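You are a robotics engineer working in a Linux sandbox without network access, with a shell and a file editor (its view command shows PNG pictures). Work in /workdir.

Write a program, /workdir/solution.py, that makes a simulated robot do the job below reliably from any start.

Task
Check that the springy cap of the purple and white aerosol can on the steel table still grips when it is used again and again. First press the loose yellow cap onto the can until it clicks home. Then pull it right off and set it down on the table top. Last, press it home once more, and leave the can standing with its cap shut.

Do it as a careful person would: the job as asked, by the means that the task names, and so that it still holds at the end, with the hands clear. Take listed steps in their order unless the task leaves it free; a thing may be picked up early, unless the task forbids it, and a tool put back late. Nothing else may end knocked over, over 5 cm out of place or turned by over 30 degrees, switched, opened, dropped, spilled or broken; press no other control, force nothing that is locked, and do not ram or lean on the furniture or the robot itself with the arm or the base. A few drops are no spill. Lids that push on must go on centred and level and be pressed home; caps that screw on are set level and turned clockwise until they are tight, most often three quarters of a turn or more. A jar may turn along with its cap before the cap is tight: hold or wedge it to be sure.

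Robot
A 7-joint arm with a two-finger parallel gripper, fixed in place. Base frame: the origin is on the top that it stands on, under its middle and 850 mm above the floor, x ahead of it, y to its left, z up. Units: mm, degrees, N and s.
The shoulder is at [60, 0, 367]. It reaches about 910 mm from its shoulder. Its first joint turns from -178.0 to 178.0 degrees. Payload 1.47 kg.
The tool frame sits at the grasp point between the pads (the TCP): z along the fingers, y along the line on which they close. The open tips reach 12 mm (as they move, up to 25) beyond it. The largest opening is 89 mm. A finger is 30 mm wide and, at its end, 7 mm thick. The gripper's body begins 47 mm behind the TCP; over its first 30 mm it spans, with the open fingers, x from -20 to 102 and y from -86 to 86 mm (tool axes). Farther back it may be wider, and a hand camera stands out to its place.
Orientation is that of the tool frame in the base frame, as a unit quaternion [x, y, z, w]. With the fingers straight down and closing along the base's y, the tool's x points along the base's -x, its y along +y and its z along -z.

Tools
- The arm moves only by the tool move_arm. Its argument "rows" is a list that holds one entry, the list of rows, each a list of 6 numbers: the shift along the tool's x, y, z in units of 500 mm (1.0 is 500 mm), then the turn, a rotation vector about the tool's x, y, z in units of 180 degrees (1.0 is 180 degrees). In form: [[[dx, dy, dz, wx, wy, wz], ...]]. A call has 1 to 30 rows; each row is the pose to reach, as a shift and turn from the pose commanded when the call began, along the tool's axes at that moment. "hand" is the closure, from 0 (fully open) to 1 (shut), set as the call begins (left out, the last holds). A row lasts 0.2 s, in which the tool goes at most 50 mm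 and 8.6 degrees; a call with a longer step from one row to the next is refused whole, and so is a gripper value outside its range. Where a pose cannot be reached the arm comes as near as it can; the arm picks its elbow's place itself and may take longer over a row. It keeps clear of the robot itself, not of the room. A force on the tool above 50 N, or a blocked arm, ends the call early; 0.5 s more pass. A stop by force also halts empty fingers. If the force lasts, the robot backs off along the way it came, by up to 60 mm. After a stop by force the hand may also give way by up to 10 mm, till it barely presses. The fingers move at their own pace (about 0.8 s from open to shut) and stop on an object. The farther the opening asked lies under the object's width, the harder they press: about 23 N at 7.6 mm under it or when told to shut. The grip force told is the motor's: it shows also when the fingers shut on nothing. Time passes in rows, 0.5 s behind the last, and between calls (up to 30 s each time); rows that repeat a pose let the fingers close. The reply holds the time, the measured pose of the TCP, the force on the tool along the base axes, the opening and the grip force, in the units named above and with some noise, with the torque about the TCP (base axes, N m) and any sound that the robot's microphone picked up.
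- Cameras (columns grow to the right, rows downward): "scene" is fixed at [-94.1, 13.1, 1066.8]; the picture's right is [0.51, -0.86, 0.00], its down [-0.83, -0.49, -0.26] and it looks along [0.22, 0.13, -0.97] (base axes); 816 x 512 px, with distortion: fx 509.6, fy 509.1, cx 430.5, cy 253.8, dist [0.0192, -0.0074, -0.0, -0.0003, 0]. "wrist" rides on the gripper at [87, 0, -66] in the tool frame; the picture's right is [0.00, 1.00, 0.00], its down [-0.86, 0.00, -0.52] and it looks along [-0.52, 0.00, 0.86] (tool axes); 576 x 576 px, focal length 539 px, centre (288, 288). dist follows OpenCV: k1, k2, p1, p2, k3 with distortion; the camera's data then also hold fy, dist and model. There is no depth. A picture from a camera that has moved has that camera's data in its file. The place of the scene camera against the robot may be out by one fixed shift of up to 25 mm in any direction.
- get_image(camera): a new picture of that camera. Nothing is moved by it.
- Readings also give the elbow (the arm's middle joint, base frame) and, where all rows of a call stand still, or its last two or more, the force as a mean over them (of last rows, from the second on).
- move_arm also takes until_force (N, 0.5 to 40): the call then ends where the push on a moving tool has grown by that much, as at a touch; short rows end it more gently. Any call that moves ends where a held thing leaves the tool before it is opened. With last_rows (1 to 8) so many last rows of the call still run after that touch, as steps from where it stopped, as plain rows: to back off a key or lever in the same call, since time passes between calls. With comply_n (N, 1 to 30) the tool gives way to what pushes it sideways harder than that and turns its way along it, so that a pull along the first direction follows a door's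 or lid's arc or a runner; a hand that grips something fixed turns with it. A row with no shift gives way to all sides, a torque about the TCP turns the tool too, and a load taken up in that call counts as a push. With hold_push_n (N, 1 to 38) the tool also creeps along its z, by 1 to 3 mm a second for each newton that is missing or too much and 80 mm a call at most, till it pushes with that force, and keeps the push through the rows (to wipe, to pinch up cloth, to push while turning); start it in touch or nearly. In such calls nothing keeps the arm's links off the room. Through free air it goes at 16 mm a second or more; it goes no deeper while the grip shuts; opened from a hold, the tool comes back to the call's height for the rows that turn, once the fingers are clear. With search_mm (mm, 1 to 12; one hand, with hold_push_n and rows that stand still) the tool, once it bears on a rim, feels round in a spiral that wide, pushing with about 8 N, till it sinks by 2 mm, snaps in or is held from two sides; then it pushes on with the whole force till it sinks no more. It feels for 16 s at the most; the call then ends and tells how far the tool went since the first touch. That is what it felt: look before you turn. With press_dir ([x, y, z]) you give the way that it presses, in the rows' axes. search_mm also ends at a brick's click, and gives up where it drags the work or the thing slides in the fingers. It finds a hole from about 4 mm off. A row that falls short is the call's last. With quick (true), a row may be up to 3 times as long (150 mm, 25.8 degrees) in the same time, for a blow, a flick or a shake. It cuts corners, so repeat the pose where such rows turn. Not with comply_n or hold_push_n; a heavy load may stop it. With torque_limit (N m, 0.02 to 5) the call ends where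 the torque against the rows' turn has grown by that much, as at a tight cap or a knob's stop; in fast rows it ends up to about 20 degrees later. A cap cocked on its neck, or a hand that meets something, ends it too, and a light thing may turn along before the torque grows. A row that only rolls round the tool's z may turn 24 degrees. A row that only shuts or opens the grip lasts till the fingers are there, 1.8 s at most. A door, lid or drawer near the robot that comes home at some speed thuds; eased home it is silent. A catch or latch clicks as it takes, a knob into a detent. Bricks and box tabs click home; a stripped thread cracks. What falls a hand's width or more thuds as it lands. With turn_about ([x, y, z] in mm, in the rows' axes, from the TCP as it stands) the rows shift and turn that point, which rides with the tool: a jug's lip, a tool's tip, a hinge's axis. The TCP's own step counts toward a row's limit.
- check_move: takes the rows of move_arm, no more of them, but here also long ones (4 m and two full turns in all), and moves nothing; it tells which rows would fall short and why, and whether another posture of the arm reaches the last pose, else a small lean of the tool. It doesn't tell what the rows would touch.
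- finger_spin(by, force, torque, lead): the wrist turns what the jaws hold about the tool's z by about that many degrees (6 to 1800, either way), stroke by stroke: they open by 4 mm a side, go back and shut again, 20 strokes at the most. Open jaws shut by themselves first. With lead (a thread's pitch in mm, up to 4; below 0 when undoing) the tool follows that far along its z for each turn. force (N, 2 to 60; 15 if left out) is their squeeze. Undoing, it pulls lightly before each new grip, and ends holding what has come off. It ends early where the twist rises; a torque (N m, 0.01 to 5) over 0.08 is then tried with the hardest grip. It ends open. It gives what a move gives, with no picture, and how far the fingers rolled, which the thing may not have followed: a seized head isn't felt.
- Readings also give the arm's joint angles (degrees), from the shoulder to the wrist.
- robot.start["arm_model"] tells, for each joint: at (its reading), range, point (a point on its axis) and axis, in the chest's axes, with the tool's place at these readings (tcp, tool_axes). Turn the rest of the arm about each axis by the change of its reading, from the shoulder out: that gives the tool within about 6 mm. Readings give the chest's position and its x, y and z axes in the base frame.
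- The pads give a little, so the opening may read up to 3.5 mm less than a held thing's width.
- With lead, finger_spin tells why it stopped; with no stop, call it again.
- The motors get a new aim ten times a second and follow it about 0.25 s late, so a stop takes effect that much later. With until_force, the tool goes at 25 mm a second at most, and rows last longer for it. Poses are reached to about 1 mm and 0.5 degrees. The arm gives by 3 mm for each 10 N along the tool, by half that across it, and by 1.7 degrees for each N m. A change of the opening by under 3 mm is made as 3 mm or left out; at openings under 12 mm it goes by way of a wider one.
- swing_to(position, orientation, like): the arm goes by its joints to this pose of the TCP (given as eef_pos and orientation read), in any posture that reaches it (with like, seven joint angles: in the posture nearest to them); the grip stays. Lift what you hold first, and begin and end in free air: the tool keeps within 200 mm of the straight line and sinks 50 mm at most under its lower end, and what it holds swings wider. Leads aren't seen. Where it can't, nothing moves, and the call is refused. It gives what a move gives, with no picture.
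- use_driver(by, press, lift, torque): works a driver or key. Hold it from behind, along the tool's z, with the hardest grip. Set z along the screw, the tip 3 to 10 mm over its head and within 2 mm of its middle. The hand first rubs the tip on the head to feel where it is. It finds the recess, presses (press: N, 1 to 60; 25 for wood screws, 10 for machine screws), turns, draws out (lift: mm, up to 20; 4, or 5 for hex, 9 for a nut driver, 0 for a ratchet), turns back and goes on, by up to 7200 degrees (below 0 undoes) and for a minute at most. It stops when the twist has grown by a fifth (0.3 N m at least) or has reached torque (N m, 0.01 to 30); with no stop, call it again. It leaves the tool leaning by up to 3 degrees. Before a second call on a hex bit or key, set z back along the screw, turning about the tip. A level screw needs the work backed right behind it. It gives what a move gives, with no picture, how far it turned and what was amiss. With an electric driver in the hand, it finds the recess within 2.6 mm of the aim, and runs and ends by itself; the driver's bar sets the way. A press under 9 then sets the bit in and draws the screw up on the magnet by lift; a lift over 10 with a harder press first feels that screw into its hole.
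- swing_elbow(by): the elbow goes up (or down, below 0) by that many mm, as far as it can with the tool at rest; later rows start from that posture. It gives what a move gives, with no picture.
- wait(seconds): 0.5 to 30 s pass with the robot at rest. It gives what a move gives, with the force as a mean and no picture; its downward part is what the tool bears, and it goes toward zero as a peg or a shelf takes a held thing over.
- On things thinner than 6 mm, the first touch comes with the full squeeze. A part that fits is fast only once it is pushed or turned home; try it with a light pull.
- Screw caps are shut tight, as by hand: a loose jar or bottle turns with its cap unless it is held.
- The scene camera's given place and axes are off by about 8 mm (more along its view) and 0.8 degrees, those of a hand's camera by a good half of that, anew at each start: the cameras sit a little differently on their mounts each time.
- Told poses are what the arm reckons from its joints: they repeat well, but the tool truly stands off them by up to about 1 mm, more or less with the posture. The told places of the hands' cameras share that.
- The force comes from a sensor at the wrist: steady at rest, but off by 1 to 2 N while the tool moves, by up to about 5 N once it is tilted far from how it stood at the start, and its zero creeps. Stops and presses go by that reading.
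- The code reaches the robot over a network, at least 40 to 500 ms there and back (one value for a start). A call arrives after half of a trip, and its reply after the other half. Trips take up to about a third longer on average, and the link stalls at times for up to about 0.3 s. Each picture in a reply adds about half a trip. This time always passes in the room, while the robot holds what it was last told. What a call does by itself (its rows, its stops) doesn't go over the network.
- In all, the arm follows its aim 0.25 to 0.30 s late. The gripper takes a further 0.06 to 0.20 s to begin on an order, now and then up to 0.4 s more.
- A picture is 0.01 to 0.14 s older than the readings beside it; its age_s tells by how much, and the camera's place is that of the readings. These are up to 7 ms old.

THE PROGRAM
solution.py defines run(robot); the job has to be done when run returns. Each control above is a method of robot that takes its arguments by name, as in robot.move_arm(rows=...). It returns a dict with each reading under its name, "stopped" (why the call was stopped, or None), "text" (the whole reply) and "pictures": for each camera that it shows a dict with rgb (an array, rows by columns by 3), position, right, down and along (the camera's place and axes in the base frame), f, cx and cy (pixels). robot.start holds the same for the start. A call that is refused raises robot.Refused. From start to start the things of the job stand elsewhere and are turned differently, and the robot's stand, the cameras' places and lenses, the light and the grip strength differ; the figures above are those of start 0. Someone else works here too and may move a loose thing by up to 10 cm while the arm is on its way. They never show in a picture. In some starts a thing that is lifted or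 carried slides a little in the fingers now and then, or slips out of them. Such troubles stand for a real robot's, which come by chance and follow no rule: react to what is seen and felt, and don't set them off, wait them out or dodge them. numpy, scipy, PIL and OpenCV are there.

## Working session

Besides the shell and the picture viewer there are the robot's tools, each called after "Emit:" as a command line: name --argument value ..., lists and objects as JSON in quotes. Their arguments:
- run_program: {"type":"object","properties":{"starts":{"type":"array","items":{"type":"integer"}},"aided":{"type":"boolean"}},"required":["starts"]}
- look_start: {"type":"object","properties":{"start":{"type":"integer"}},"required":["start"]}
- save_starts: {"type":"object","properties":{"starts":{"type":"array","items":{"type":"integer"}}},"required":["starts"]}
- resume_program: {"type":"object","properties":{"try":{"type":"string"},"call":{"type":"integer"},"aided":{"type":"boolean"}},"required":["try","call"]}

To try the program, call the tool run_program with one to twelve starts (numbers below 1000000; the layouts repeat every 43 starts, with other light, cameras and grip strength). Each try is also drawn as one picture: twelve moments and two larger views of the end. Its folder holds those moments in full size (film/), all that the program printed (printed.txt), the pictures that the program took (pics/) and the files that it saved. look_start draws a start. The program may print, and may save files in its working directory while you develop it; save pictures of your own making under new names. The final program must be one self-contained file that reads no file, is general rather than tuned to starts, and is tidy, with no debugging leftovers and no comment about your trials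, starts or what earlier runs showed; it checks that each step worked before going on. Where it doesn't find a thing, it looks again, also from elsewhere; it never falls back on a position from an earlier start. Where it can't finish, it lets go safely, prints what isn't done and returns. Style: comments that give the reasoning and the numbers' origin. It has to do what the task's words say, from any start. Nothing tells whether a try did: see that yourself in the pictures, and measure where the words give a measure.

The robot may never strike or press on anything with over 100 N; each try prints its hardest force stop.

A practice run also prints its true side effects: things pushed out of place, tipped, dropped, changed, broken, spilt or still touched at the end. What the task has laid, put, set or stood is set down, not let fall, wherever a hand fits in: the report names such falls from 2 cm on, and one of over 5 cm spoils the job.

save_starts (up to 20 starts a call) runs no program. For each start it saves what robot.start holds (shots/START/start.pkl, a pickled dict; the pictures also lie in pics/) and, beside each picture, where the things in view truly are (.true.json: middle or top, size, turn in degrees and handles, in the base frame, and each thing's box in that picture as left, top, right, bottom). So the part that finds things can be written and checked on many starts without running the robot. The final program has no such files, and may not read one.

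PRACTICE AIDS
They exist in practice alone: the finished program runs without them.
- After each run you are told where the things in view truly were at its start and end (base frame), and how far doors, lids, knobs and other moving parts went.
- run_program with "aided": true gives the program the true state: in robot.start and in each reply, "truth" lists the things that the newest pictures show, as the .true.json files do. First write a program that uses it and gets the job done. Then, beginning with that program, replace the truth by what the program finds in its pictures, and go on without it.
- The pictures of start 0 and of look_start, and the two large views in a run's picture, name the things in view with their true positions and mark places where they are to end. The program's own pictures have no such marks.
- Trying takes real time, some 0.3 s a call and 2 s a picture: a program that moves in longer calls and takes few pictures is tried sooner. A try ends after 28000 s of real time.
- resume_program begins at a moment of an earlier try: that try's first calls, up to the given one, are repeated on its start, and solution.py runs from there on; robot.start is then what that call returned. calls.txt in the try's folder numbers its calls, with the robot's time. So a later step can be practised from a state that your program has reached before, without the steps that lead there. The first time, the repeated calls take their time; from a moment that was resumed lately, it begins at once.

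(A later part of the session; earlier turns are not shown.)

```bash
cd /workdir; cat dev/dbg.py dev/mk.sh dev/brief.py dev/data.py dev/t6.py dev/ov.py dev/t3.py; ls dev runs
```

```text
# ---- development logging (not part of the final program)
import sys, json
np.set_printoptions(precision=1, suppress=True, linewidth=200)
class Spy:
    def __init__(s, r):
        s.r = r; s.start = r.start; s.Refused = r.Refused; s.n = 0; s.truth = {}; s.log = []; s.last = r.start
    def where(s):
        f = sys._getframe(2); names = []
        while f and f.f_code.co_name != 'run':
            if f.f_code.co_name not in ('follow', 'move', 'shift', 'g'): names.append(f.f_code.co_name)
            f = f.f_back
        return '/'.join(names[::-1])
    def __getattr__(s, name):
        def g(**k):
            s.n += 1
            if s.n > 700: raise RuntimeError('too many calls')
            o = getattr(s.r, name)(**k)
            if name == 'get_image':
                s.truth = {t['name']: t for t in o.get('truth', []) or [] if t['name'] in ('lid', 'aerosol can')}
                s.log.append(dict(n=s.n, cam=k['camera'], where=s.where(), truth=s.truth, p=list(s.last['eef_pos']), q=list(s.last['orientation']), w=s.last['grip_width']))
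                json.dump(s.log, open('piclog.json', 'w'), default=lambda a: np.asarray(a).tolist())
                print(s.n, s.where(), 'PIC', k['camera'], [(n[:3], t['centre'], t['tilt']) for n, t in s.truth.items()])
            elif 'eef_pos' in o:
                s.last = o
                extra = [l[:110] for l in o['text'].split('\n') if l.startswith('heard') or 'reach' in l]
                print(s.n, 't%.0f' % o['time'], s.where(), np.array(o['eef_pos']), 'F', np.array(o.get('mean force', o['force'])), 'w', o['grip_width'],
                      np.round(o['joint angles']).astype(int) if 'travel' in s.where() else '', (o['stopped'] or '')[:50], extra or '')
            return o
        return g
def _debug(self, rim, ca, seat, na):
    print('    rim', rim, 'tilt', np.degrees(ca[:2]), 'seat', seat, 'tilt', np.degrees(na[:2]), 'diff', rim - seat)
Job.debug = _debug
_run = run
def run(robot):
    _run(Spy(robot))
cat /workdir/dev/main.py /workdir/dev/dbg.py > /workdir/solution.py
import sys,glob,re
# short account of each run
for run in sorted(sum((glob.glob('/workdir/runs/%s*'%a) for a in sys.argv[1:]),[])):
    L=open(run+'/printed.txt').read().split('\n');out=[];strokes=0
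    for i,l in enumerate(L):
        m=re.match(r'(\d+) t(\d+) (\S*) \[(.*?)\]',l)
        if m:
            n,t,w,p=m.groups();p=[round(float(x)) for x in p.split()]
            if w.endswith('press_cap'):
                d=[x for x in L[max(0,i-2):i] if 'diff' in x];out.append('%s:PRESS%s%s'%(n,'+' if 'snap' in l else '-FAIL z%d'%p[2],d[-1].split('diff')[1].replace(' ',',').replace(',,',',') if d else ''))
            elif 'heard' in l:out.append('%s:%s@%s%s'%(n,l.split('heard')[1][2:-2],w.split('/')[-1],p)+(' strokes %d'%((strokes)//2) if 'rub' in w else ''))
            if w.endswith('rub'):strokes+=1
            if 'reach' in l:out.append('%s:SHORT@%s'%(n,w))
            if 'left the tool' in l:out.append('%s:LOST@%s'%(n,w))
            if 'stopped' in l and not any(w.endswith(x) for x in('press_cap','stand_can','set_down_cap')):out.append('%s:STOP@%s'%(n,w))
        elif 'find/look PIC wrist' in l:out.append('f')
        elif 'find/look PIC scene' in l:out.append('%s:FIND@%s'%(l.split()[0],l.split()[1][:-10]))
        elif l and not l[0].isdigit() and not l.startswith('    '):out.append(l[:100])
    print(run.split('/')[-1],'t',t,'pics',sum('PIC' in l for l in L),' '.join(out))
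import glob,json,os,numpy as np,cv2
def pic(f):
    j=json.load(open(f[:-4]+'.json'));p={k:(np.array(v) if isinstance(v,list) else v) for k,v in j.items()};p['rgb']=cv2.imread(f)[...,::-1].copy();return p
def entries(run):
    fs=sorted((f for f in glob.glob(run+'/pics/*.png') if not os.path.basename(f).startswith('000')),key=lambda f:int(os.path.basename(f).split('_')[0]))
    if not os.path.exists(run+'/piclog.json'):return []
    L=json.load(open(run+'/piclog.json'))
    for f,e in zip(fs,L):e['file']=f
    return L
if __name__=='__main__':
    import sys
    print(' '.join(e['file'] for e in entries(sys.argv[1]) if str(e['n']) in sys.argv[2:]))
import sys,glob
from data import *
import main
from main import *
np.set_printoptions(precision=1,suppress=True,linewidth=200)
for run in sorted(sum((glob.glob('../runs/%s*'%a) for a in sys.argv[1:]),[])):
  print(run)
  for e in entries(run):
    if e['cam']!='wrist' or not('line_up' in e['where'] or 'shut_can' in e['where']) or e['p'][2]>320:continue
    P=Picture(pic(e['file']));R=Rotation.from_quat(e['q']);y=R.apply([0,1,0]);x=np.cross(y,-UP);T=np.array([x,y,UP])
    can=P.standing(CAN);tc=np.array(e['truth']['aerosol can']['centre'])+85*UP;tl=np.array(e['truth']['lid']['centre'])-30*UP
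    if not can:print(e['n'],'no can');continue
    seat=can[0]+200*can[1];w=e['w']
    S=ROUND+(w/66-1)*np.outer(y,y)*(w<63)
    cap=P.cap_near(seat,(6,6,12)) if w>80 else P.cap_near(np.array(e['p'])-45*UP,(15,15,30),S)
    if cap:tl=tl+30*UP-30*cap[1]
    print(e['n'],e['where'][-13:-5],w,'z%.0f'%tl[2],'can err',T@(seat-tc),np.degrees(T@can[1])[:2],'cap err',cap and T@(cap[0]-tl),cap and np.degrees(T@cap[1])[:2],e['truth']['lid']['tilt'],'| rel',cap and T@(cap[0]-tl-seat+tc))
import sys
from data import *
from main import *
np.set_printoptions(precision=1,suppress=True,linewidth=200)
def draw(im,P,shape,fit,S=ROUND,k=1.4):
    if not fit:return
    f,ax=fit;T=Rotation.from_rotvec(np.cross(UP,ax)).as_matrix()
    for sh in ((CAN,COLLAR) if shape is CAN else (CAP,)):
        pts=sh.outline((P.eye-f)@T,30,S)@T.T+f
        for q in P.pixels(pts).reshape(-1,2):cv2.circle(im,tuple(((q+.5)*k).astype(int)),1,(0,255,0),-1)
        fo,no,g=P.edges(sh,pts,1,True)
        for q in fo[g]:cv2.circle(im,tuple(((q+.5)*k).astype(int)),1,(255,0,0),-1)
ims=[]
for a in sys.argv[1:]:
    run,ns=a.split(':')
    for e in entries('../runs/'+run):
        if str(e['n']) not in ns.split(','):continue
        d=pic(e['file']);P=Picture(d);im=cv2.resize(d['rgb'][...,::-1].copy(),None,fx=1.4,fy=1.4,interpolation=cv2.INTER_CUBIC)
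        y=Rotation.from_quat(e['q']).apply([0,1,0]);w=e['w'];S=ROUND+(w/66-1)*np.outer(y,y)*(w<63)
        can=P.standing(CAN);draw(im,P,CAN,can)
        cap=P.cap_near(np.array(e['p'])-45*UP,(15,15,30),S) if 45<w<80 else P.cap_near(can[0]+200*can[1],(6,6,12)) if 'shut_can' in e['where'] and can else P.standing(CAP)
        draw(im,P,CAP,cap,S);print(run,e['n'],can,cap,P.search(CAN),P.search(CAP),[(t['centre'],t['tilt']) for t in e['truth'].values()]);ims.append(cv2.resize(im,(806,806)))
if len(ims)%2:ims.append(ims[0]*0)
cv2.imwrite('m.jpg',np.vstack([np.hstack(ims[i:i+2]) for i in range(0,len(ims),2)]))
from room import load,frame,ids
from main import *
np.set_printoptions(precision=0,suppress=True,linewidth=200)
print(hand_axes(0).as_matrix().round(2).tolist(), hand_axes(30).apply([0,1,0]).round(2).tolist())
for i in ids[:42]:
    d,T=load(i);o,R,a=frame(T);can=np.array(T['aerosol can']['centre'][:2]);f=lambda p:(p[...,:2]-o)@R
    def clr(place,h,b,can=None):
        H=hand_axes(polar(place)[0]+b).apply(HAND)+at(place,h);q=f(H)
        tw=np.hypot(np.maximum(0,abs(q[:,0]+8)-100),np.maximum(0,140-q[:,1])).min()
        return '%4d wall%4.0f tow%4.0f pl%3.0f can%4.0f rw%4.0f'%(b,220-q[:,1].max(),tw,min([99,*plate_gap(H[H[:,2]<110])]),99 if can is None else distance(H,can).min()-33,polar(place)[1]-76+51*heading(b)[0])
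    b=choose_bearing(o,GRIP,0,can);b2=choose_bearing(can,233,b);via,spot,n=plan_rub(can,[o,can]);b3=choose_bearing(spot+8*n,233,b2)
    rest=o if distance(o,spot)>100 else can;b4=choose_bearing(rest,GRIP,b3,spot)
    w=f(line([can,via,spot],40));br=np.hypot(np.maximum(0,abs(w[:,0]-50)-45),np.maximum(0,abs(w[:,1]-120)-16)).min()-33
    print('%2d'%i,'cap',clr(o,33,b,can),'| can',clr(can,233,b2)[:21],'| spot',spot,n,b3,'ang %.0f'%(wrap(2*(polar(spot)[0]+b3+90-np.degrees(np.arctan2(n[1],n[0]))))/2),'d %.0f br %.0f edge %.0f'%(distance(spot,can),br,264-f(spot)[0]),'| rest',rest is o,clr(rest,33,b4,spot))
dev:
brief.py
data.py
dbg.py
e1.py
e2.py
e3.py
kin.py
lib.py
m.jpg
main.py
mk.sh
mont.py
ov.py
plate.py
pre.py
r.jpg
rect.py
room.py
sheet.py
sheet0.jpg
sheet1.jpg
sheet2.jpg
sheet3.jpg
t1.py
t2.py
t3.py
t4.py
t5.py
t6.py
unwrap.py
vis.py

runs:
002_start1
005_start28
006_start28
007_start28
008_start28
009_start28
010_start28
011_start28
012_start28
013_start28
014_start28
015_start28
016_start28
017_start28
018_start28
019_start28
020_start28
021_start28
022_start28
023_start16
023_start22
023_start31
023_start35
023_start5
024_start28
025_start28
026_start28
027_start28
028_start28
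029_start28
030_start28
031_start28
032_start28
033_start28
034_start28
035_start28
036_start28
037_start35
038_start0
038_start1
039_start10
039_start2
039_start22
039_start27
039_start3
039_start35
```

View /workdir/start0/pics/000_scene.png

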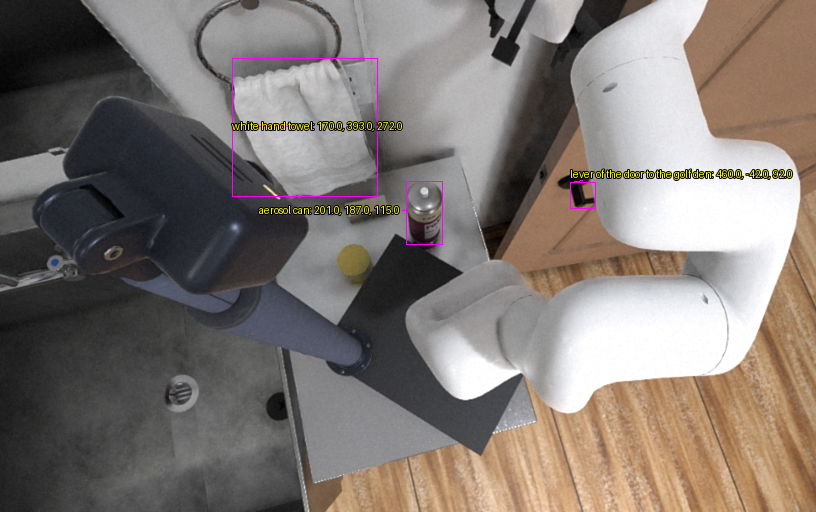

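```bash
cd /workdir; python dev/brief.py 039; ls runs/039_start27 runs/039_start27/film; cd dev; cat room.py; cat kin.py; python t3.py
```

```text
039_start10 t 404 pics 22 1:FIND@ f 20:PRESS+,[,0.1,0.5,18.4] 43:STOP@pull_cap/rub 45:STOP@pull_cap/rub 79:STOP@pull_cap/rub 81:STOP@pull_cap/rub 131:pop@rub[96, -158, 248] strokes 36 163:PRESS+,[-0.2,0.4,18.4] 167:FIND@return_can/grip_can f Done
039_start2 t 132 pics 19 1:FIND@ f 6:SHORT@find/travel f f 28:PRESS+,[-0.1,-0.2,18.1] 36:pop@lift[166, 181, 243] 68:PRESS+,[,0.1,0.1,18.2] Done
039_start22 t 184 pics 23 1:FIND@ f f 22:FIND@press_cap f 32:PRESS+,[-0.3,0.3,20.,] 58:pop@rub[171, -112, 247] strokes 1 90:PRESS+,[-0.3,-0.5,17.2] Done
039_start3 t 434 pics 46 1:FIND@ f f 26:PRESS+,[,0.9,0.6,18.5] 77:pop@rub[162, 128, 251] strokes 8 85:LOST@set_down_cap 87:FIND@ f 113:FIND@press_cap f 123:STOP@press_cap/line_up 125:FIND@press_cap f 131:FIND@press_cap 132:LOST@press_cap/find/travel 132:STOP@press_cap/find/travel f 134:thud@grip[257, 88, 340] 140:FIND@press_cap/pick_cap f f 153:STOP@press_cap/pick_cap 155:FIND@press_cap/pick_cap f 177:PRESS+,[-0.9,-0.6,18.8] 187:pop@carry[187, 128, 245] 196:PRESS+,[-0.9,0.3,20.2] Done
039_start35 t 110 pics 17 1:FIND@ f 7:SHORT@press_cap/pick_cap 8:FIND@press_cap/pick_cap f f 17:SHORT@press_cap/pick_cap 18:FIND@press_cap/pick_cap f f 27:SHORT@press_cap/pick_cap 28:FIND@press_cap/pick_cap f f 37:SHORT@press_cap/pick_cap 38:FIND@press_cap/pick_cap f f 47:SHORT@press_cap/pick_cap 48:FIND@press_cap/pick_cap f f Not done: the cap could not be picked up
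runs/039_start27:
calls.txt
film
film.png
piclog.json
pics
printed.txt
solution.py

runs/039_start27/film:
00_0s.png
01_9s.png
02_23s.png
03_38s.png
04_50s.png
05_61s.png
06_67s.png
07_79s.png
08_90s.png
09_102s.png
10_115s.png
11_124s.png
import pickle,json,glob,os,numpy as np,cv2
def load(i):
    d=pickle.load(open(f'/workdir/shots/{i}/start.pkl','rb'))
    T={}
    for c in ('scene','wrist'):
        for x in json.load(open(f'/workdir/shots/{i}/pics/000_{c}.true.json'))['things']:T.setdefault(x['name'],x)
    return d,T
def frame(T):
    # room frame: origin cap, y toward wall
    if 'lid' in T:
        a=np.radians(T['lid']['yaw']);o=np.array(T['lid']['centre'][:2])
    elif 'steel side table' in T:
        t=T['steel side table'];a=np.radians(t['yaw']);R=np.array([[np.cos(a),-np.sin(a)],[np.sin(a),np.cos(a)]]);o=np.array(t['top'][:2])+R@[-53,110]
    else:
        t=T['white hand towel'];c=np.array(t['own_corners']);v=c[1,:2]-c[0,:2];a=np.radians(round(np.degrees(np.arctan2(v[1],v[0]))/45)*45)
        R=np.array([[np.cos(a),-np.sin(a)],[np.sin(a),np.cos(a)]]);o=np.array(t['centre'][:2])-R@[-7.5,168]
    R=np.array([[np.cos(a),-np.sin(a)],[np.sin(a),np.cos(a)]])
    return o,R,np.degrees(a)
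def proj(p,P):
    q=np.asarray(P,float)-p['position'];x=q@p['right'];y=q@p['down'];z=q@p['along'];x=x/z;y=y/z
    if 'dist' in p:
        k1,k2,p1,p2,k3=p['dist'];r=x*x+y*y;s=1+k1*r+k2*r*r+k3*r**3
        x,y=x*s+2*p1*x*y+p2*(r+2*x*x),y*s+p1*(r+2*y*y)+2*p2*x*y
    return np.stack([p['f']*x+p['cx'],p.get('fy',p['f'])*y+p['cy']],-1)
ids=sorted(int(os.path.basename(p)) for p in glob.glob('/workdir/shots/*') if os.path.exists(p+'/start.pkl'))
if __name__=='__main__':
    for i in ids:
        d,T=load(i);o,R,a=frame(T);f=lambda p:np.round(R.T@(np.array(p[:2])-o)).astype(int)
        can=np.array(T['aerosol can']['centre'][:2])
        lv=T.get('lever of the door to the golf den')
        print(i,'yaw',a,'cap',np.round(o),'r %.0f'%np.hypot(*(o-[60,0])),'can',can,'r %.0f'%np.hypot(*(can-[60,0])),'| room: can',f(can),'d %.0f'%np.hypot(*f(can)),'J1',f([60,0]),'eef',f(d['eef_pos']),d['eef_pos'][2],'lev',lv and f(lv['pivot']),'q',np.round(d['joint angles']).astype(int))
import numpy as np,pickle
from scipy.spatial.transform import Rotation as Rot
from scipy.optimize import least_squares
np.set_printoptions(precision=0,suppress=True,linewidth=200)
M=pickle.load(open('/workdir/shots/0/start.pkl','rb'))['arm_model']
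def fk(q):
    R=np.eye(3);t=np.array([0,0,367.]);pts=[]
    for qi,q0,ax,pt in zip(q,M['at'],M['axis'],M['point']):
        pt=np.array(pt);pts.append(R@pt+t)
        r=Rot.from_rotvec(np.array(ax)*np.radians(qi-q0)).as_matrix()
        t=t+R@(pt-r@pt);R=R@r
    return R@np.array(M['tcp'])+t,R@np.array(M['tool_axes']).T,np.array(pts)
def down(yaw):
    a=np.radians(yaw);x=np.array([np.cos(a),np.sin(a),0]);z=np.array([0,0,-1.]);return np.column_stack([x,np.cross(z,x),z])
def ik(p,R,q0):
    def f(q):
        P,RR,_=fk(q);return np.r_[P-p,200*Rot.from_matrix(RR.T@R).as_rotvec(),q[2]-q0[2]]
    s=least_squares(f,q0);return s.x
if __name__=='__main__':
    for z in (30,55,230,300,340,400):
        for r in (170,195,220,260,300,350,420):
            q=ik(np.array([60+r,0,z]),down(0),np.array([0,-20,0,150,0,40,0.]));P,R,pts=fk(q)
            print(z,r,q[[1,3,5]],'elbow',(pts[3]-[60,0,0])[[0,2]],'wrist',(pts[5]-[60,0,0])[[0,2]],end=' | ' if r in(170,220,300) else '\n')
[[0.98, 0.0, -0.21], [-0.0, -1.0, -0.0], [-0.21, 0.0, -0.98]] [0.5, -0.87, 0.0]
 0 cap    0 wall 111 tow  31 pl 38 can  61 rw 244 | can  -90 wall  87 tow  48 | spot [168. 184.] [1. 0.] -60 ang 90 d 33 br 55 edge 125 | rest True    0 wall 111 tow  31 pl 38 can  47 rw 244
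 1 cap  -90 wall 129 tow  49 pl 43 can 108 rw 169 | can  -70 wall 236 tow 237 | spot [  32. -165.] [ 0. -1.] 0 ang 80 d 61 br 210 edge 70 | rest True  -90 wall 129 tow  49 pl 43 can 111 rw 169
 2 cap    0 wall 107 tow  27 pl 69 can  73 rw 281 | can    0 wall 138 tow  73 | spot [168. 176.] [1. 0.] 0 ang -32 d 1 br 115 edge 120 | rest True    0 wall 107 tow  27 pl 69 can  74 rw 281
 3 cap    0 wall 103 tow  23 pl 44 can 160 rw 252 | can -180 wall  31 tow  47 | spot [168. 128.] [1. 0.] 0 ang -40 d 251 br 86 edge 135 | rest True    0 wall 103 tow  23 pl 44 can  78 rw 252
 4 cap  -90 wall 129 tow  49 pl 43 can  47 rw 169 | can -125 wall 218 tow 186 | spot [ 104. -165.] [ 0. -1.] 0 ang -75 d 73 br 140 edge 120 | rest True  -90 wall 129 tow  49 pl 43 can  39 rw 169
 5 cap  -90 wall 130 tow  50 pl 63 can  92 rw 166 | can    0 wall 161 tow 147 | spot [ 168. -120.] [1. 0.] 0 ang 42 d 58 br 174 edge 44 | rest True  -90 wall 130 tow  50 pl 63 can 119 rw 166
 6 cap    0 wall 111 tow  31 pl 38 can  91 rw 244 | can -180 wall  78 tow  15 | spot [168. 184.] [1. 0.] -60 ang 90 d 107 br 44 edge 125 | rest True    0 wall 111 tow  31 pl 38 can  48 rw 244
 7 cap    0 wall 107 tow  27 pl 69 can 113 rw 281 | can    0 wall 145 tow  87 | spot [168. 144.] [1. 0.] 0 ang -37 d 37 br 138 edge 97 | rest True    0 wall 107 tow  27 pl 69 can 106 rw 281
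 8 cap   70 wall 130 tow  50 pl 62 can  37 rw 224 | can    0 wall 216 tow 136 | spot [  40. -165.] [ 0. -1.] 0 ang 83 d 5 br 181 edge 204 | rest True   70 wall 130 tow  50 pl 62 can  41 rw 224
 9 cap    0 wall 103 tow  23 pl 44 can 142 rw 252 | can -180 wall 110 tow  85 | spot [168. 112.] [1. 0.] 0 ang -44 d 190 br 123 edge 124 | rest True    0 wall 103 tow  23 pl 44 can  94 rw 252
10 cap    0 wall 105 tow  25 pl 99 can  42 rw 258 | can    0 wall 195 tow 115 | spot [  96. -165.] [ 0. -1.] 0 ang -78 d 24 br 162 edge 260 | rest True    0 wall 105 tow  25 pl 99 can  65 rw 258
11 cap   35 wall 129 tow  49 pl 17 can  21 rw 243 | can  150 wall 170 tow  90 | spot [168. 168.] [1. 0.] 0 ang -33 d 60 br 56 edge 163 | rest True    0 wall 103 tow  23 pl 43 can  38 rw 252
12 cap    0 wall 103 tow  23 pl 43 can 106 rw 172 | can  180 wall  53 tow   2 | spot [ 168. -104.] [1. 0.] 0 ang 46 d 199 br 42 edge 60 | rest True    0 wall 103 tow  23 pl 43 can 126 rw 172
13 cap    0 wall 110 tow  30 pl 99 can 162 rw 195 | can    0 wall 301 tow 242 | spot [ 104. -165.] [ 0. -1.] 0 ang -75 d 29 br 256 edge 99 | rest True    0 wall 110 tow  30 pl 99 can 151 rw 195
14 cap    0 wall 110 tow  30 pl 99 can 100 rw 195 | can    0 wall 232 tow 172 | spot [ 123. -165.] [ 0. -1.] 0 ang -69 d 49 br 195 edge 99 | rest True    0 wall 110 tow  30 pl 99 can 134 rw 195
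15 cap    0 wall 102 tow  22 pl 86 can  37 rw 222 | can    0 wall 142 tow  62 | spot [  32. -165.] [ 0. -1.] 0 ang 80 d 28 br 110 edge 146 | rest True    0 wall 102 tow  22 pl 86 can  58 rw 222
16 cap  -70 wall 123 tow  43 pl 67 can  92 rw 167 | can    0 wall 193 tow 155 | spot [ 168. -120.] [1. 0.] 0 ang 42 d 45 br 180 edge 94 | rest True  -70 wall 123 tow  43 pl 67 can  80 rw 167
17 cap    0 wall 103 tow  23 pl 43 can  96 rw 252 | can -180 wall  97 tow  26 | spot [168. 144.] [1. 0.] 0 ang -37 d 173 br 64 edge 146 | rest True    0 wall 103 tow  23 pl 43 can  62 rw 252
18 cap    0 wall 110 tow  30 pl 99 can 179 rw 195 | can  -70 wall 339 tow 316 | spot [ 104. -165.] [ 0. -1.] 0 ang -75 d 56 br 256 edge 99 | rest True    0 wall 110 tow  30 pl 99 can 151 rw 195
19 cap    5 wall 105 tow  25 pl 46 can  26 rw 252 | can  145 wall 149 tow  69 | spot [168. 160.] [1. 0.] 0 ang -34 d 69 br 60 edge 158 | rest True    0 wall 103 tow  23 pl 43 can  46 rw 252
20 cap    0 wall 103 tow  23 pl 44 can 177 rw 252 | can -180 wall  21 tow  61 | spot [168. 120.] [1. 0.] 0 ang -42 d 269 br 96 edge 130 | rest True    0 wall 103 tow  23 pl 44 can  86 rw 252
21 cap   70 wall 126 tow  46 pl 32 can  85 rw 183 | can   65 wall 178 tow 100 | spot [  64. -165.] [ 0. -1.] 0 ang -89 d 57 br 148 edge 193 | rest True   70 wall 126 tow  46 pl 32 can  71 rw 183
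22 cap    0 wall 103 tow  23 pl 43 can  90 rw 172 | can -125 wall 122 tow 118 | spot [ 168. -112.] [1. 0.] 0 ang 44 d 109 br 88 edge 52 | rest True    0 wall 103 tow  23 pl 43 can 132 rw 172
23 cap   70 wall 126 tow  46 pl 31 can 122 rw 183 | can   70 wall 203 tow 135 | spot [  24. -165.] [ 0. -1.] 0 ang 78 d 60 br 177 edge 164 | rest True   70 wall 126 tow  46 pl 31 can 111 rw 183
24 cap   70 wall 126 tow  46 pl 31 can  87 rw 183 | can    0 wall 225 tow 154 | spot [  56. -165.] [ 0. -1.] 0 ang 89 d 20 br 183 edge 187 | rest True   70 wall 126 tow  46 pl 31 can  79 rw 183
25 cap  -90 wall 130 tow  50 pl 63 can  39 rw 166 | can    0 wall 128 tow  97 | spot [ 168. -104.] [1. 0.] 0 ang 46 d 88 br 125 edge 60 | rest True  -90 wall 130 tow  50 pl 63 can 106 rw 166
26 cap  -25 wall 108 tow  28 pl 26 can  60 rw 225 | can -180 wall  83 tow   6 | spot [168. 120.] [1. 0.] 0 ang -42 d 199 br 21 edge 181 | rest True  -25 wall 108 tow  28 pl 26 can  28 rw 225
27 cap  -25 wall 108 tow  28 pl 26 can  91 rw 225 | can -180 wall  31 tow   0 | spot [168. 120.] [1. 0.] 0 ang -42 d 251 br 24 edge 181 | rest True  -25 wall 108 tow  28 pl 26 can  28 rw 225
28 cap    0 wall 107 tow  27 pl 69 can 132 rw 281 | can -165 wall 160 tow 118 | spot [168. 136.] [1. 0.] 0 ang -38 d 121 br 125 edge 91 | rest True    0 wall 107 tow  27 pl 69 can 113 rw 281
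29 cap    0 wall 110 tow  30 pl 99 can 123 rw 195 | can    0 wall 255 tow 195 | spot [ 123. -165.] [ 0. -1.] 0 ang -69 d 41 br 215 edge 99 | rest True    0 wall 110 tow  30 pl 99 can 134 rw 195
30 cap    0 wall 103 tow  23 pl 43 can 136 rw 172 | can -180 wall  66 tow  54 | spot [ 168. -112.] [1. 0.] 0 ang 44 d 171 br 89 edge 52 | rest True    0 wall 103 tow  23 pl 43 can 132 rw 172
31 cap    0 wall 107 tow  27 pl 69 can  64 rw 281 | can -180 wall 113 tow  45 | spot [168. 184.] [1. 0.] -60 ang 90 d 118 br 37 edge 125 | rest True    0 wall 107 tow  27 pl 69 can  66 rw 281
32 cap  -90 wall 130 tow  50 pl 43 can  43 rw 168 | can    0 wall 184 tow 136 | spot [  96. -165.] [ 0. -1.] 0 ang -78 d 21 br 163 edge 116 | rest True  -90 wall 130 tow  50 pl 43 can  46 rw 168
33 cap    0 wall 103 tow  23 pl 43 can 108 rw 252 | can -180 wall  94 tow  34 | spot [168. 136.] [1. 0.] 0 ang -38 d 182 br 76 edge 141 | rest True    0 wall 103 tow  23 pl 43 can  70 rw 252
34 cap   90 wall 134 tow  54 pl 55 can  69 rw 169 | can    0 wall 169 tow  99 | spot [ 123. -165.] [ 0. -1.] 0 ang -69 d 9 br 143 edge 134 | rest True   90 wall 134 tow  54 pl 55 can  67 rw 169
35 cap  140 wall 187 tow 107 pl 76 can 126 rw 146 | can    0 wall 198 tow 178 | spot [  80. -165.] [ 0. -1.] 0 ang -83 d 24 br 203 edge 54 | rest True  140 wall 187 tow 107 pl 76 can 113 rw 146
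36 cap    0 wall 110 tow  30 pl 99 can 140 rw 195 | can -120 wall 319 tow 247 | spot [ 123. -165.] [ 0. -1.] 0 ang -69 d 64 br 224 edge 99 | rest True    0 wall 110 tow  30 pl 99 can 134 rw 195
37 cap   70 wall 131 tow  51 pl 58 can  54 rw 167 | can    0 wall 148 tow  68 | spot [ 168. -104.] [1. 0.] 0 ang 46 d 87 br 117 edge 110 | rest True  -70 wall 123 tow  43 pl 67 can  67 rw 167
38 cap   70 wall 126 tow  46 pl 32 can 125 rw 183 | can   60 wall 221 tow 147 | spot [  24. -165.] [ 0. -1.] 0 ang 78 d 48 br 189 edge 164 | rest True   70 wall 126 tow  46 pl 32 can 111 rw 183
40 cap    0 wall 103 tow  23 pl 43 can 102 rw 172 | can -180 wall  71 tow  14 | spot [ 168. -104.] [1. 0.] 0 ang 46 d 177 br 54 edge 60 | rest True    0 wall 103 tow  23 pl 43 can 125 rw 172
41 cap -180 wall 184 tow 104 pl 36 can  29 rw 167 | can    0 wall 194 tow 118 | spot [   8. -165.] [ 0. -1.] 0 ang 73 d 24 br 167 edge 122 | rest True -180 wall 184 tow 104 pl 36 can  37 rw 167
42 cap   10 wall 102 tow  22 pl 66 can  28 rw 170 | can    0 wall  93 tow  39 | spot [ 123. -165.] [ 0. -1.] 0 ang -69 d 35 br 71 edge 133 | rest True    0 wall 102 tow  22 pl 58 can  30 rw 171
```

```bash
cd /workdir; cat runs/039_start27/printed.txt | cut -c1-220 | head -90
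```

```text
1 find/look PIC scene [('aer', [393.0, 232.0, 115.0], 0), ('lid', [163.0, 233.0, 30.0], 0)]
2 t3 find/travel [117.6 207.3 340. ] F [ 0.5 -0.4 -0.6] w 88.8 [ 64 -57  18 156   3  79 -91]  
3 find/look PIC wrist [('aer', [393.0, 232.0, 115.0], 0), ('lid', [163.0, 233.0, 30.0], 0)]
4 t5 press_cap/pick_cap/grip [117.8 207.2 340. ] F [ 0.6 -0.4 -0.6] w 88.8   
5 t9 press_cap/pick_cap/go_over/travel [165.2 236.6 340. ] F [ 0.  -0.8  1.4] w 88.8 [ 24 -40  34 142  18  86 -20]  
6 t10 press_cap/pick_cap [164.7 236.4 269.3] F [ 0.  -0.1  1.6] w 88.8   
7 t16 press_cap/pick_cap [165.6 237.6 140.3] F [-0.1 -0.3  1.4] w 88.8   
8 press_cap/pick_cap/look PIC wrist [('aer', [393.0, 232.0, 115.0], 0), ('lid', [163.0, 233.0, 30.0], 0)]
9 t17 press_cap/pick_cap [167.  233.  100.4] F [-0.1 -0.4  1.5] w 88.8   
10 t21 press_cap/pick_cap [168.2 233.5  32.5] F [ 0.1 -0.2  1.8] w 88.8   
11 t23 press_cap/pick_cap/grip [168.4 233.9  33.2] F [ 0.1 -0.2  2.6] w 57.1   
12 t25 press_cap/pick_cap [166.9 232.8  79.2] F [-0.2 -0.3  1.1] w 56.1   
13 t27 press_cap/pick_cap/rise [166.5 232.  339.8] F [-0.1 -0.3  0.9] w 56.1   
14 t33 press_cap/go_over/travel [297.9 166.7 339.3] F [ 0.1  0.  -1.4] w 56.1 [  63  -53  -23  156  -23   64 -160]  
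15 t34 press_cap/go_over/travel [394.6 235.5 341. ] F [ 0.3 -0.2 -1.2] w 56.1 [  72  -25  -34  138  -18   52 -165]  
16 press_cap/line_up/look PIC wrist [('aer', [393.0, 232.0, 115.0], 0), ('lid', [390.0, 233.0, 330.0], 13)]
17 t36 press_cap/line_up [394.2 235.  286.1] F [-0.3 -0.1 -1.1] w 56.1   
18 press_cap/line_up/look PIC wrist [('aer', [393.0, 232.0, 115.0], 0), ('lid', [390.0, 232.0, 275.0], 13)]
    rim [387.4 236.  254.8] tilt [-11.1  -7.6] seat [387.4 233.7 205.6] tilt [-0.5 -0. ] diff [-0.   2.3 49.2]
19 t38 press_cap/line_up [398.5 231.3 285.6] F [-5.2  2.9 -1.9] w 64.4  stopped in row 2: the force on the tool passed its 
20 press_cap/line_up/look PIC wrist [('aer', [393.0, 232.0, 115.0], 0), ('lid', [396.0, 226.0, 280.0], 4)]
    rim [391.7 229.8 255.6] tilt [-2.9 -3.5] seat [387.3 234.8 205.8] tilt [-0.9 -0.4] diff [ 4.4 -5.  49.8]
21 t41 press_cap/line_up [397.5 234.4 255.1] F [-0.6  0.3 -0.8] w 64.4   
22 press_cap/line_up/look PIC wrist [('aer', [393.0, 232.0, 115.0], 0), ('lid', [392.0, 230.0, 247.0], 3)]
    rim [387.5 233.9 222.8] tilt [-2.9 -3. ] seat [387.8 234.  206.1] tilt [-0.9 -0.2] diff [-0.3 -0.1 16.7]
23 t43 press_cap [397.6 234.4 248.1] F [-0.5 -0.6 -0.7] w 64.4  stopped in row 6: the force on the tool changed by 
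24 t44 press_cap/rise [397.1 234.6 341. ] F [-0.1 -0.2 -0.6] w 64.4   
25 t45 press_cap/go_over/travel [391.8 235.9 339.2] F [ 0.1  0.1 -1.3] w 64.4 [  71  -25  -32  139  -18   52 -166]  
26 press_cap/line_up/look PIC wrist [('aer', [393.0, 232.0, 115.0], 0), ('lid', [387.0, 232.0, 330.0], 12)]
27 t47 press_cap/line_up [391.  234.8 287.9] F [ 0.1 -0.5 -1.3] w 64.4   
28 press_cap/line_up/look PIC wrist [('aer', [393.0, 232.0, 115.0], 0), ('lid', [386.0, 231.0, 279.0], 12)]
    rim [385.3 237.  254.5] tilt [-11.   -7.5] seat [387.6 233.8 205.4] tilt [-0.5 -0. ] diff [-2.3  3.2 49.1]
29 t48 press_cap/line_up [397.6 235.  286.7] F [-0.1  0.  -0.4] w 64.4  stopped in row 2: the force on the tool passed its 
30 press_cap/line_up/look PIC wrist [('aer', [393.0, 232.0, 115.0], 0), ('lid', [392.0, 231.0, 279.0], 3)]
    rim [387.5 234.  254.2] tilt [-3.8 -2.1] seat [388.  234.2 206. ] tilt [-0.8 -0.1] diff [-0.5 -0.2 48.2]
31 t50 press_cap/line_up [398.3 234.7 257.2] F [-4.2 -7.8  3.6] w 64.4   
32 press_cap/line_up/look PIC wrist [('aer', [393.0, 232.0, 115.0], 0), ('lid', [392.0, 231.0, 249.0], 4)]
    rim [388.3 234.1 224.9] tilt [-3.9 -2.2] seat [388.  234.3 206.4] tilt [-0.8 -0. ] diff [ 0.3 -0.2 18.5]
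33 t54 press_cap [397.4 234.5 238.3] F [-1.8 -1.1 -2.2] w 64.4  stopped in row 12: the force on the tool changed b ['heard: snap']
34 t56 press_cap/release/grip [398.2 234.8 238.5] F [-1.8 -2.7 -1.5] w 88.8   
35 t57 press_cap/release [398.5 235.9 296.9] F [ 0.  -0.2 -1.1] w 88.8   
36 pull_cap/grip_can/shut_can/look PIC wrist [('aer', [397.0, 230.0, 115.0], 0), ('lid', [397.0, 230.0, 230.0], 0)]
    rim [391.9 232.3 203.9] tilt [-1.4 -0.4] seat [391.3 231.7 205.1] tilt [-0.5 -0. ] diff [ 0.6  0.5 -1.3]
37 t58 pull_cap/grip_can [390.6 230.9 289.3] F [ 0.  -0.4 -0.9] w 88.8   
38 t62 pull_cap/grip_can [391.8 231.8 233.2] F [ 0.6 -0.1 -1.4] w 88.8   
39 t63 pull_cap/grip_can [391.8 231.5 233. ] F [ 0.1 -0.2 -1.2] w 88.8   
40 t65 pull_cap/grip_can/grip [392.  231.4 233.5] F [ 0.5 -1.1  0.8] w 64.7   
41 t67 pull_cap/lift [391.5 232.1 242.7] F [ 0.1 -0.1 -6.4] w 64.7   
42 t68 pull_cap/carry [392.2 230.8 242.9] F [-0.1 -0.3 -6.3] w 64.4   
43 t69 pull_cap/carry [382.6 225.2 242.8] F [ 0.4 -0.1 -5.9] w 64.4   
44 t70 pull_cap/carry [374.5 219.6 242.6] F [ 0.3  0.  -6.1] w 64.4   
45 t70 pull_cap/carry [365.4 213.2 242.1] F [ 0.1 -0.4 -6.1] w 64.4   
46 t72 pull_cap/carry [358.  207.8 245. ] F [0.  0.8 1.7] w 64.7   
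47 t74 pull_cap/lift [357.2 206.5 253.4] F [ 0.1 -0.1 -6.1] w 64.7   
48 t75 pull_cap [361.  206.4 253.5] F [ 0.1  0.1 -6.4] w 64.7   
49 t77 pull_cap/stand_can [361.3 207.7 244.2] F [ 0.5  0.  -5.7] w 64.7  stopped in row 10: the force on the tool changed b 
50 t80 pull_cap/release/grip [361.2 206.9 245.3] F [ 0.3 -0.2 -1.8] w 88.8   
51 t81 pull_cap/release [360.6 206.6 294.1] F [ 0.3 -0.3 -1.3] w 88.8   
52 pull_cap/grip_can/shut_can/look PIC wrist [('aer', [362.0, 210.0, 115.0], 0), ('lid', [362.0, 210.0, 230.0], 0)]
    rim [357.9 213.5 204.2] tilt [-1.4 -0.3] seat [357.1 212.8 205.9] tilt [-0.7 -0. ] diff [ 0.9  0.7 -1.8]
53 t82 pull_cap/grip_can [357.  213.2 290.8] F [ 0.3 -0.1 -1.2] w 88.8   
54 t85 pull_cap/grip_can [357.3 212.5 232.7] F [ 0.5 -0.2 -0.8] w 88.8   
55 t86 pull_cap/grip_can [357.3 212.4 232.5] F [ 0.5 -0.1 -1. ] w 88.8   
56 t88 pull_cap/grip_can/grip [357.6 212.  233.1] F [ 0.6 -0.7 -0.7] w 64.7   
57 t90 pull_cap/lift [357.5 212.9 242.7] F [ 0.2 -0.2 -6.1] w 64.7   
58 t91 pull_cap/carry [356.5 207.1 242. ] F [ 0.4 -0.2 -6. ] w 64.7   
59 t92 pull_cap/carry [348.7 199.9 243.5] F [ 0.2 -0.2 -6. ] w 64.7   
60 t93 pull_cap/carry [337.8 195.  242.3] F [ 0.4 -0.4 -6. ] w 64.7   
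61 t94 pull_cap/carry [330.7 188.  242.7] F [ 0.2 -0.5 -6.3] w 64.7   
62 t95 pull_cap/carry [321.3 182.3 243. ] F [ 0.7 -0.3 -5.8] w 64.7   
63 t96 pull_cap/carry [312.8 175.7 242.5] F [ 0.6 -0.4 -6. ] w 64.7   
64 t96 pull_cap/carry [303.9 170.1 242.2] F [ 0.8 -0.2 -5.6] w 64.7   
65 t97 pull_cap/carry [294.8 163.7 244.1] F [ 0.7  0.2 -5.5] w 64.7   
66 t98 pull_cap/carry [286.1 157.7 241.7] F [ 1.2  0.  -5.7] w 64.7   
67 t99 pull_cap/carry [277.9 151.6 243.2] F [ 0.8 -0.2 -5.4] w 64.7   
68 t100 pull_cap/carry [267.4 145.3 241.7] F [ 0.6 -0.3 -5.2] w 64.7   
69 t102 pull_cap/carry [259.9 139.3 243.5] F [ 0.8 -0.5 -4.9] w 64.7   
70 t102 pull_cap/carry [250.  135.3 242.7] F [ 0.9 -0.5 -4.6] w 64.7   
71 t104 pull_cap/carry [239.  133.2 242.4] F [ 0.4 -0.5 -4.6] w 64.7   
72 t105 pull_cap/carry [228.3 131.3 243. ] F [ 0.5 -0.5 -4.3] w 64.7   
73 t106 pull_cap/carry [218.7 129.3 242.2] F [ 0.6 -0.6 -4.2] w 64.4   
74 t107 pull_cap/carry [207.2 127.1 243.2] F [ 0.4 -0.2 -3.9] w 64.4   
75 t109 pull_cap/lift [206.7 126.4 252.9] F [ 0.3 -0.4 -4. ] w 64.4   
76 t110 pull_cap [206.9 126.5 294.4] F [ 0.  -0.6 -4.6] w 64.4   
77 look PIC wrist [('aer', [206.0, 120.0, 176.0], 1), ('lid', [207.0, 122.0, 291.0], 1)]
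78 t111 set_down_cap/go_over/travel/rise [206.6 126.5 340.6] F [ 0.4 -0.5 -4. ] w 64.4 [ 38 -51   9 153  -1  87 -42]  
79 t114 set_down_cap/go_over/travel [167.8 234.1 339.6] F [ 0.  -0.9 -3.9] w 64.4 [ 32 -37  27 142  14  84 -11]  
80 set_down_cap/look PIC wrist [('aer', [164.0, 228.0, 222.0], 1), ('lid', [166.0, 230.0, 337.0], 1)]
81 t115 set_down_cap [168.  231.9 270.3] F [-0.1 -0.3 -3.5] w 64.4   
82 t118 set_down_cap [168.7 232.9 233.3] F [-0.1 -0.5 -1.8] w 64.4  stopped in row 2: the force on the tool changed by 
```

```bash
cd /workdir; for r in runs/0{05,06,07,08,09,10,11,12,13,14,15,16,17,18,19,20,21,22}_start28; do echo "$r $(grep -c . $r/printed.txt) pop=$(grep -c pop $r/printed.txt) quick=$(grep -c quick $r/solution.py)"; done; sed -n 1,60p dev/e2.py | cut -c1-200
```

```text
runs/005_start28 56 pop=0 quick=0
runs/006_start28 24 pop=0 quick=0
runs/007_start28 25 pop=0 quick=1
runs/008_start28 33 pop=1 quick=2
runs/009_start28 36 pop=2 quick=1
runs/010_start28 39 pop=1 quick=1
runs/011_start28 9 pop=1 quick=1
runs/012_start28 28 pop=0 quick=0
runs/013_start28 31 pop=1 quick=0
runs/014_start28 53 pop=2 quick=0
runs/015_start28 10 pop=2 quick=0
runs/016_start28 9 pop=2 quick=0
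runs/017_start28 10 pop=0 quick=1
runs/018_start28 9 pop=1 quick=0
runs/019_start28 22 pop=3 quick=0
runs/020_start28 22 pop=0 quick=0
runs/021_start28 13 pop=1 quick=0
runs/022_start28 29 pop=0 quick=2
def run(robot):
    a=A(robot);R0=down(180)
    a.go([250,250,350],R0,hold=3);
    for A_ in (20,50,100,148):
      for rep in range(2):
        a.go([250,250,350],R0,hold=3,tag=None);p=a.p;t=a.s['time']
        a.note(robot.move_arm(rows=[[[0,0,-A_/500,0,0,0]]],quick=True));q=a.p;dt=a.s['time']-t
        a.note(robot.wait(seconds=.5));print(A_,round(dt,2),q-p,a.p-p)
    # peak recorder: cap lightly held, pushed up in the fingers by the table
    cap=[92,304]
    a.go([*cap,300],R0,tag=None)
    for A_,h,k in [(20,4,[1,0,0]),(50,18,[1,0,0]),(100,36,[1,0,0]),(148,55,[1,0,0]),(50,30,[1,1,0,0]),(50,12,[1,-1,-1]),(100,20,[1,-1,-1])]:
        a.note(robot.move_arm(rows=[[[0]*6]*4],hand=0));a.pic();cap=a.truth['lid']['centre'][:2]
        a.go([*cap,68],R0,hold=2,tag=None);a.go([*cap,68],R0,hold=2,tag=None);a.note(robot.move_arm(rows=[[[0]*6]*6],hand=.31))
        a.go([*cap,68+h],R0,hold=3,tag=None);a.pic();z0=a.truth['lid']['foot_top_z'][0];o0=a.p[2]-z0
        a.note(robot.move_arm(rows=[[[0,0,A_*j/500,0,0,0] for j in k]],quick=True));a.pic()
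        slip=o0-(a.p[2]-a.truth['lid']['foot_top_z'][0])
        print(A_,k,'clear',z0,'slip %.1f peak %.1f'%(slip,z0+slip),a.s['grasp_force'],a.s['stopped'])
        a.go([*cap,68-slip+1],R0,hold=1,tag=None)
```

```bash
cd /workdir; for r in runs/038* runs/039*; do echo $r; grep -E "(line_up|set_down_cap)/look" $r/printed.txt | sed -E "s/.*^//; s/^([0-9]+) .*\('lid', \[[^]]*\], ([0-9]+)\).*/\1:\2/" | tr '\n' ' '; echo; done; sed -n 75,135p runs/039_start3/printed.txt | cut -c1-200
```

```text
runs/038_start0
16:0 18:0 20:0 22:0 26:6 28:6 30:1 32:1 36:8 38:8 40:1 42:1 44:1 48:8 50:8 52:1 54:1 56:1 95:0 101:0 114:0 116:0 118:0 120:0 124:3 126:3 128:0 130:0 132:0 136:5 138:5 140:0 142:0 144:0 146:0 150:6 152:6 154:0 156:0 160:6 162:6 164:0 166:0 168:0 172:6 174:6 176:0 178:0 180:0 182:0 184:0 186:0 188:0 195:6 201:0 
runs/038_start1
19:0 21:0 23:4 25:4 29:15 31:15 33:10 35:6 37:0 39:0 41:0 65:15 71:0 84:0 86:0 88:3 90:3 94:12 96:12 98:4 100:1 102:1 116:11 118:11 120:4 122:4 124:4 126:4 128:4 
runs/039_start10
15:0 17:0 19:0 137:0 143:0 156:0 158:0 160:1 162:1 
runs/039_start2
21:0 23:0 25:0 27:0 42:4 48:0 61:0 63:0 65:0 67:0 
runs/039_start22
17:0 19:0 21:4 27:0 29:0 31:0 64:0 70:0 83:0 85:0 87:0 89:0 
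runs/039_start27
16:13 18:13 20:4 22:3 26:12 28:12 30:3 32:4 80:1 85:1 
runs/039_start3
19:0 21:0 23:0 25:0 83:2 110:93 112:93 118:110 120:109 122:109 124:113 130:114 170:0 172:0 174:0 176:0 191:2 193:1 195:1 
runs/039_start35

71 t131 pull_cap/rub [163.6 127.3 248.9] F [ 2.  -0.2 -6.5] w 64.6   
72 t132 pull_cap/rub [167.3 127.3 239.3] F [-0.3 -0.3 -5.5] w 64.6   
73 t135 pull_cap/rub [162.8 127.7 249.2] F [ 2.5 -0.3 -6.7] w 64.6   
74 t137 pull_cap/rub [166.3 127.5 239.3] F [-0.3 -0.4 -5.7] w 64.6   
75 t140 pull_cap/rub [164.6 127.8 248.8] F [ 0.7 -0.4 -5.6] w 64.6   
76 t141 pull_cap/rub [167.8 127.2 239.4] F [ 0.  -0.3 -5.2] w 64.6   
77 t145 pull_cap/rub [162.1 127.9 250.8] F [ 0.1 -0.1 -0.5] w 64.6   ['heard: pop']
78 t147 pull_cap/lift [161.8 127.4 259.1] F [ 0.3 -0.1 -0.8] w 64.6   
79 t148 pull_cap [161.3 127.5 294.6] F [ 0.4 -0.1 -0.5] w 64.6   
80 look PIC wrist [('aer', [175.0, 127.0, 115.0], 0), ('lid', [160.0, 127.0, 289.0], 1)]
81 t150 set_down_cap/go_over/travel/rise [161.8 127.1 340.1] F [ 0.2 -0.1 -0.7] w 64.3 [ 40 -56   8 155   5  93  -5]  
82 t152 set_down_cap/go_over/travel [114.8 272.4 339.9] F [ 0.2 -0.3 -0.4] w 64.3 [ 51 -31  23 139  10  82 -11]  
83 set_down_cap/look PIC wrist [('aer', [175.0, 127.0, 115.0], 0), ('lid', [114.0, 271.0, 334.0], 2)]
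84 t154 set_down_cap [115.  271.6 271. ] F [ 0.3 -0.1 -0.3] w 64.3   
85 t162 set_down_cap [115.2 271.6  66.1] F [ 0.  -0.2 -0.6] w 30.7  stopped in row 6: the held thing left the tool; th 
86 t165 grip [115.2 271.5  65.9] F [ 0.3  0.1 -0.4] w 89.0   
87 find/look PIC scene [('aer', [175.0, 127.0, 115.0], 0), ('lid', [117.0, 327.0, 33.0], 89)]
88 t168 find/travel/rise [115.1 271.2 340.3] F [ 0.7 -0.1 -0.2] w 89.0 [ 48 -32  26 140  11  82 -13]  
89 t173 find/travel [223.7 140.4 340. ] F [ 0.3  0.  -0.5] w 89.0 [  6 -56  16 155  24  86  61]  
90 find/look PIC wrist [('aer', [175.0, 127.0, 115.0], 0), ('lid', [120.0, 327.0, 33.0], 90)]
91 t175 press_cap/pick_cap/grip [223.6 140.4 340.1] F [ 0.3 -0.1 -0.6] w 89.0   
92 t179 press_cap/pick_cap/go_over/travel [138.8 309.7 340.4] F [ 0.3  0.1 -0.5] w 89.0 [ 29 -29  34 136  24  80  31]  
93 t180 press_cap/pick_cap [138.8 309.2 271.1] F [ 0.3  0.1 -0.8] w 89.0   
94 t186 press_cap/pick_cap [139.6 309.3 139.4] F [ 0.4 -0.1 -0.6] w 89.0   
95 press_cap/pick_cap/look PIC wrist [('lid', [120.0, 327.0, 33.0], 90)]
96 t188 press_cap/pick_cap/grip [139.6 309.2 139.4] F [ 0.4 -0.1 -0.6] w 89.0   
97 t190 press_cap/pick_cap/go_over/travel/rise [138.8 309.1 340.3] F [ 0.6  0.1 -0.5] w 89.0 [ 29 -29  34 136  24  80  31]  
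98 t196 press_cap/pick_cap/go_over/travel [102.7 206.8 339.5] F [ 0.6  0.2 -0.5] w 89.0 [ 79 -54   9 156  -4  81 -77]  
99 t199 press_cap/pick_cap/go_over/travel [128.3 335.6 339.4] F [ 0.5  0.2 -0.7] w 89.0 [  92  -32   -7  146  -15   60 -120]  
100 t200 press_cap/pick_cap [129.2 335.9 270.5] F [ 0.6  0.1 -0.7] w 89.0   
101 t206 press_cap/pick_cap [128.2 335.5 140.2] F [ 0.5  0.3 -0.7] w 89.0   
102 press_cap/pick_cap/look PIC wrist [('lid', [120.0, 327.0, 33.0], 90)]
103 t208 press_cap/pick_cap [118.4 318.4 100.1] F [ 0.4  0.4 -0.3] w 89.0   
104 t211 press_cap/pick_cap [117.7 318.   33.2] F [ 0.7  0.1 -0.6] w 89.0   
105 t213 press_cap/pick_cap/grip [118.  317.6  34.2] F [-0.1  0.5  1.2] w 56.0   
106 t215 press_cap/pick_cap [118.2 316.6  78.7] F [ 0.5  0.2 -0.9] w 56.0   
107 t218 press_cap/pick_cap/rise [119.2 317.8 340.1] F [ 0.4  0.2 -1. ] w 56.0   
108 t223 press_cap/go_over/travel [167.2 144.  339.5] F [ 0.3  0.  -0.7] w 56.0 [ 44 -52   9 153   4  90 -17]  
109 t226 press_cap/go_over/travel [183.4 135.2 340.1] F [ 0.4 -0.2 -0.7] w 56.0 [ 36 -50   9 152   6  90  -5]  
110 press_cap/line_up/look PIC wrist [('aer', [175.0, 127.0, 115.0], 0), ('lid', [164.0, 134.0, 340.0], 93)]
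111 t228 press_cap/line_up [183.2 136.1 262.8] F [-0.6 -0.9  4. ] w 56.3   
112 press_cap/line_up/look PIC wrist [('aer', [175.0, 127.0, 115.0], 0), ('lid', [164.0, 134.0, 263.0], 93)]
113 press_cap/find/look PIC scene [('aer', [175.0, 127.0, 115.0], 0), ('lid', [164.0, 134.0, 263.0], 93)]
114 t230 press_cap/find/travel/rise [183.3 135.2 336.9] F [ 0.3 -0.4 -1.1] w 56.3 [ 36 -50   8 153   5  90  -4]  
115 t234 press_cap/find/travel [252.8  93.9 341.3] F [ 0.3  0.1 -0.8] w 56.3 [ -2 -55  11 155  20  84  66]  
116 press_cap/find/look PIC wrist [('aer', [175.0, 127.0, 115.0], 0), ('lid', [258.0, 113.0, 341.0], 94)]
117 t239 press_cap/go_over/travel [186.6 133.3 340.1] F [ 0.3 -0.1 -0.8] w 49.9 [ 36 -51   8 152   5  90  -4]  
118 press_cap/line_up/look PIC wrist [('aer', [175.0, 127.0, 115.0], 0), ('lid', [168.0, 140.0, 335.0], 110)]
119 t241 press_cap/line_up [188.9 136.4 274.2] F [ 1.2  0.2 18.7] w 49.9   
120 press_cap/line_up/look PIC wrist [('aer', [175.0, 127.0, 115.0], 0), ('lid', [169.0, 141.0, 270.0], 109)]
    rim [186.6 157.7 272.6] tilt [ 0.  -1.3] seat [167.1 135.6 198.7] tilt [0.5 0.1] diff [19.5 22.2 73.9]
121 t243 press_cap/line_up [170.  114.5 275.6] F [ 1.4  0.7 22.8] w 50.6   
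122 press_cap/line_up/look PIC wrist [('aer', [166.0, 116.0, 118.0], 7), ('lid', [150.0, 119.0, 272.0], 109)]
    rim [160.1 128.4 265.8] tilt [ 1.  -1.8] seat [154.3 120.9 202.8] tilt [-0.2 -0.2] diff [ 5.9  7.4 63. ]
123 t246 press_cap/line_up [168.  111.1 258.7] F [ 0.4 -0.4 -1.6] w 55.7  stopped in row 6: the force on the tool passed its 
124 press_cap/line_up/look PIC wrist [('aer', [174.0, 123.0, 116.0], 2), ('lid', [150.0, 117.0, 268.0], 113)]
125 press_cap/find/look PIC scene [('aer', [180.0, 123.0, 116.0], 1), ('lid', [150.0, 117.0, 268.0], 113)]
126 t248 press_cap/find/travel/rise [168.5 111.7 341.5] F [ 0.3 -0.2 -0.7] w 51.8 [ 35 -59   7 156   5  94  -5]  
127 t252 press_cap/find/travel [246.3 108.1 339.8] F [ 0.3 -0.1 -0.9] w 51.8 [  0 -55  12 155  21  84  64]  
128 press_cap/find/look PIC wrist [('aer', [178.0, 125.0, 115.0], 0), ('lid', [255.0, 126.0, 348.0], 113)]
129 t257 press_cap/go_over/travel [187.2 131.5 339.7] F [ 0.4 -0.2 -0.9] w 51.2 [ 35 -51   8 152   5  90  -4]  
```

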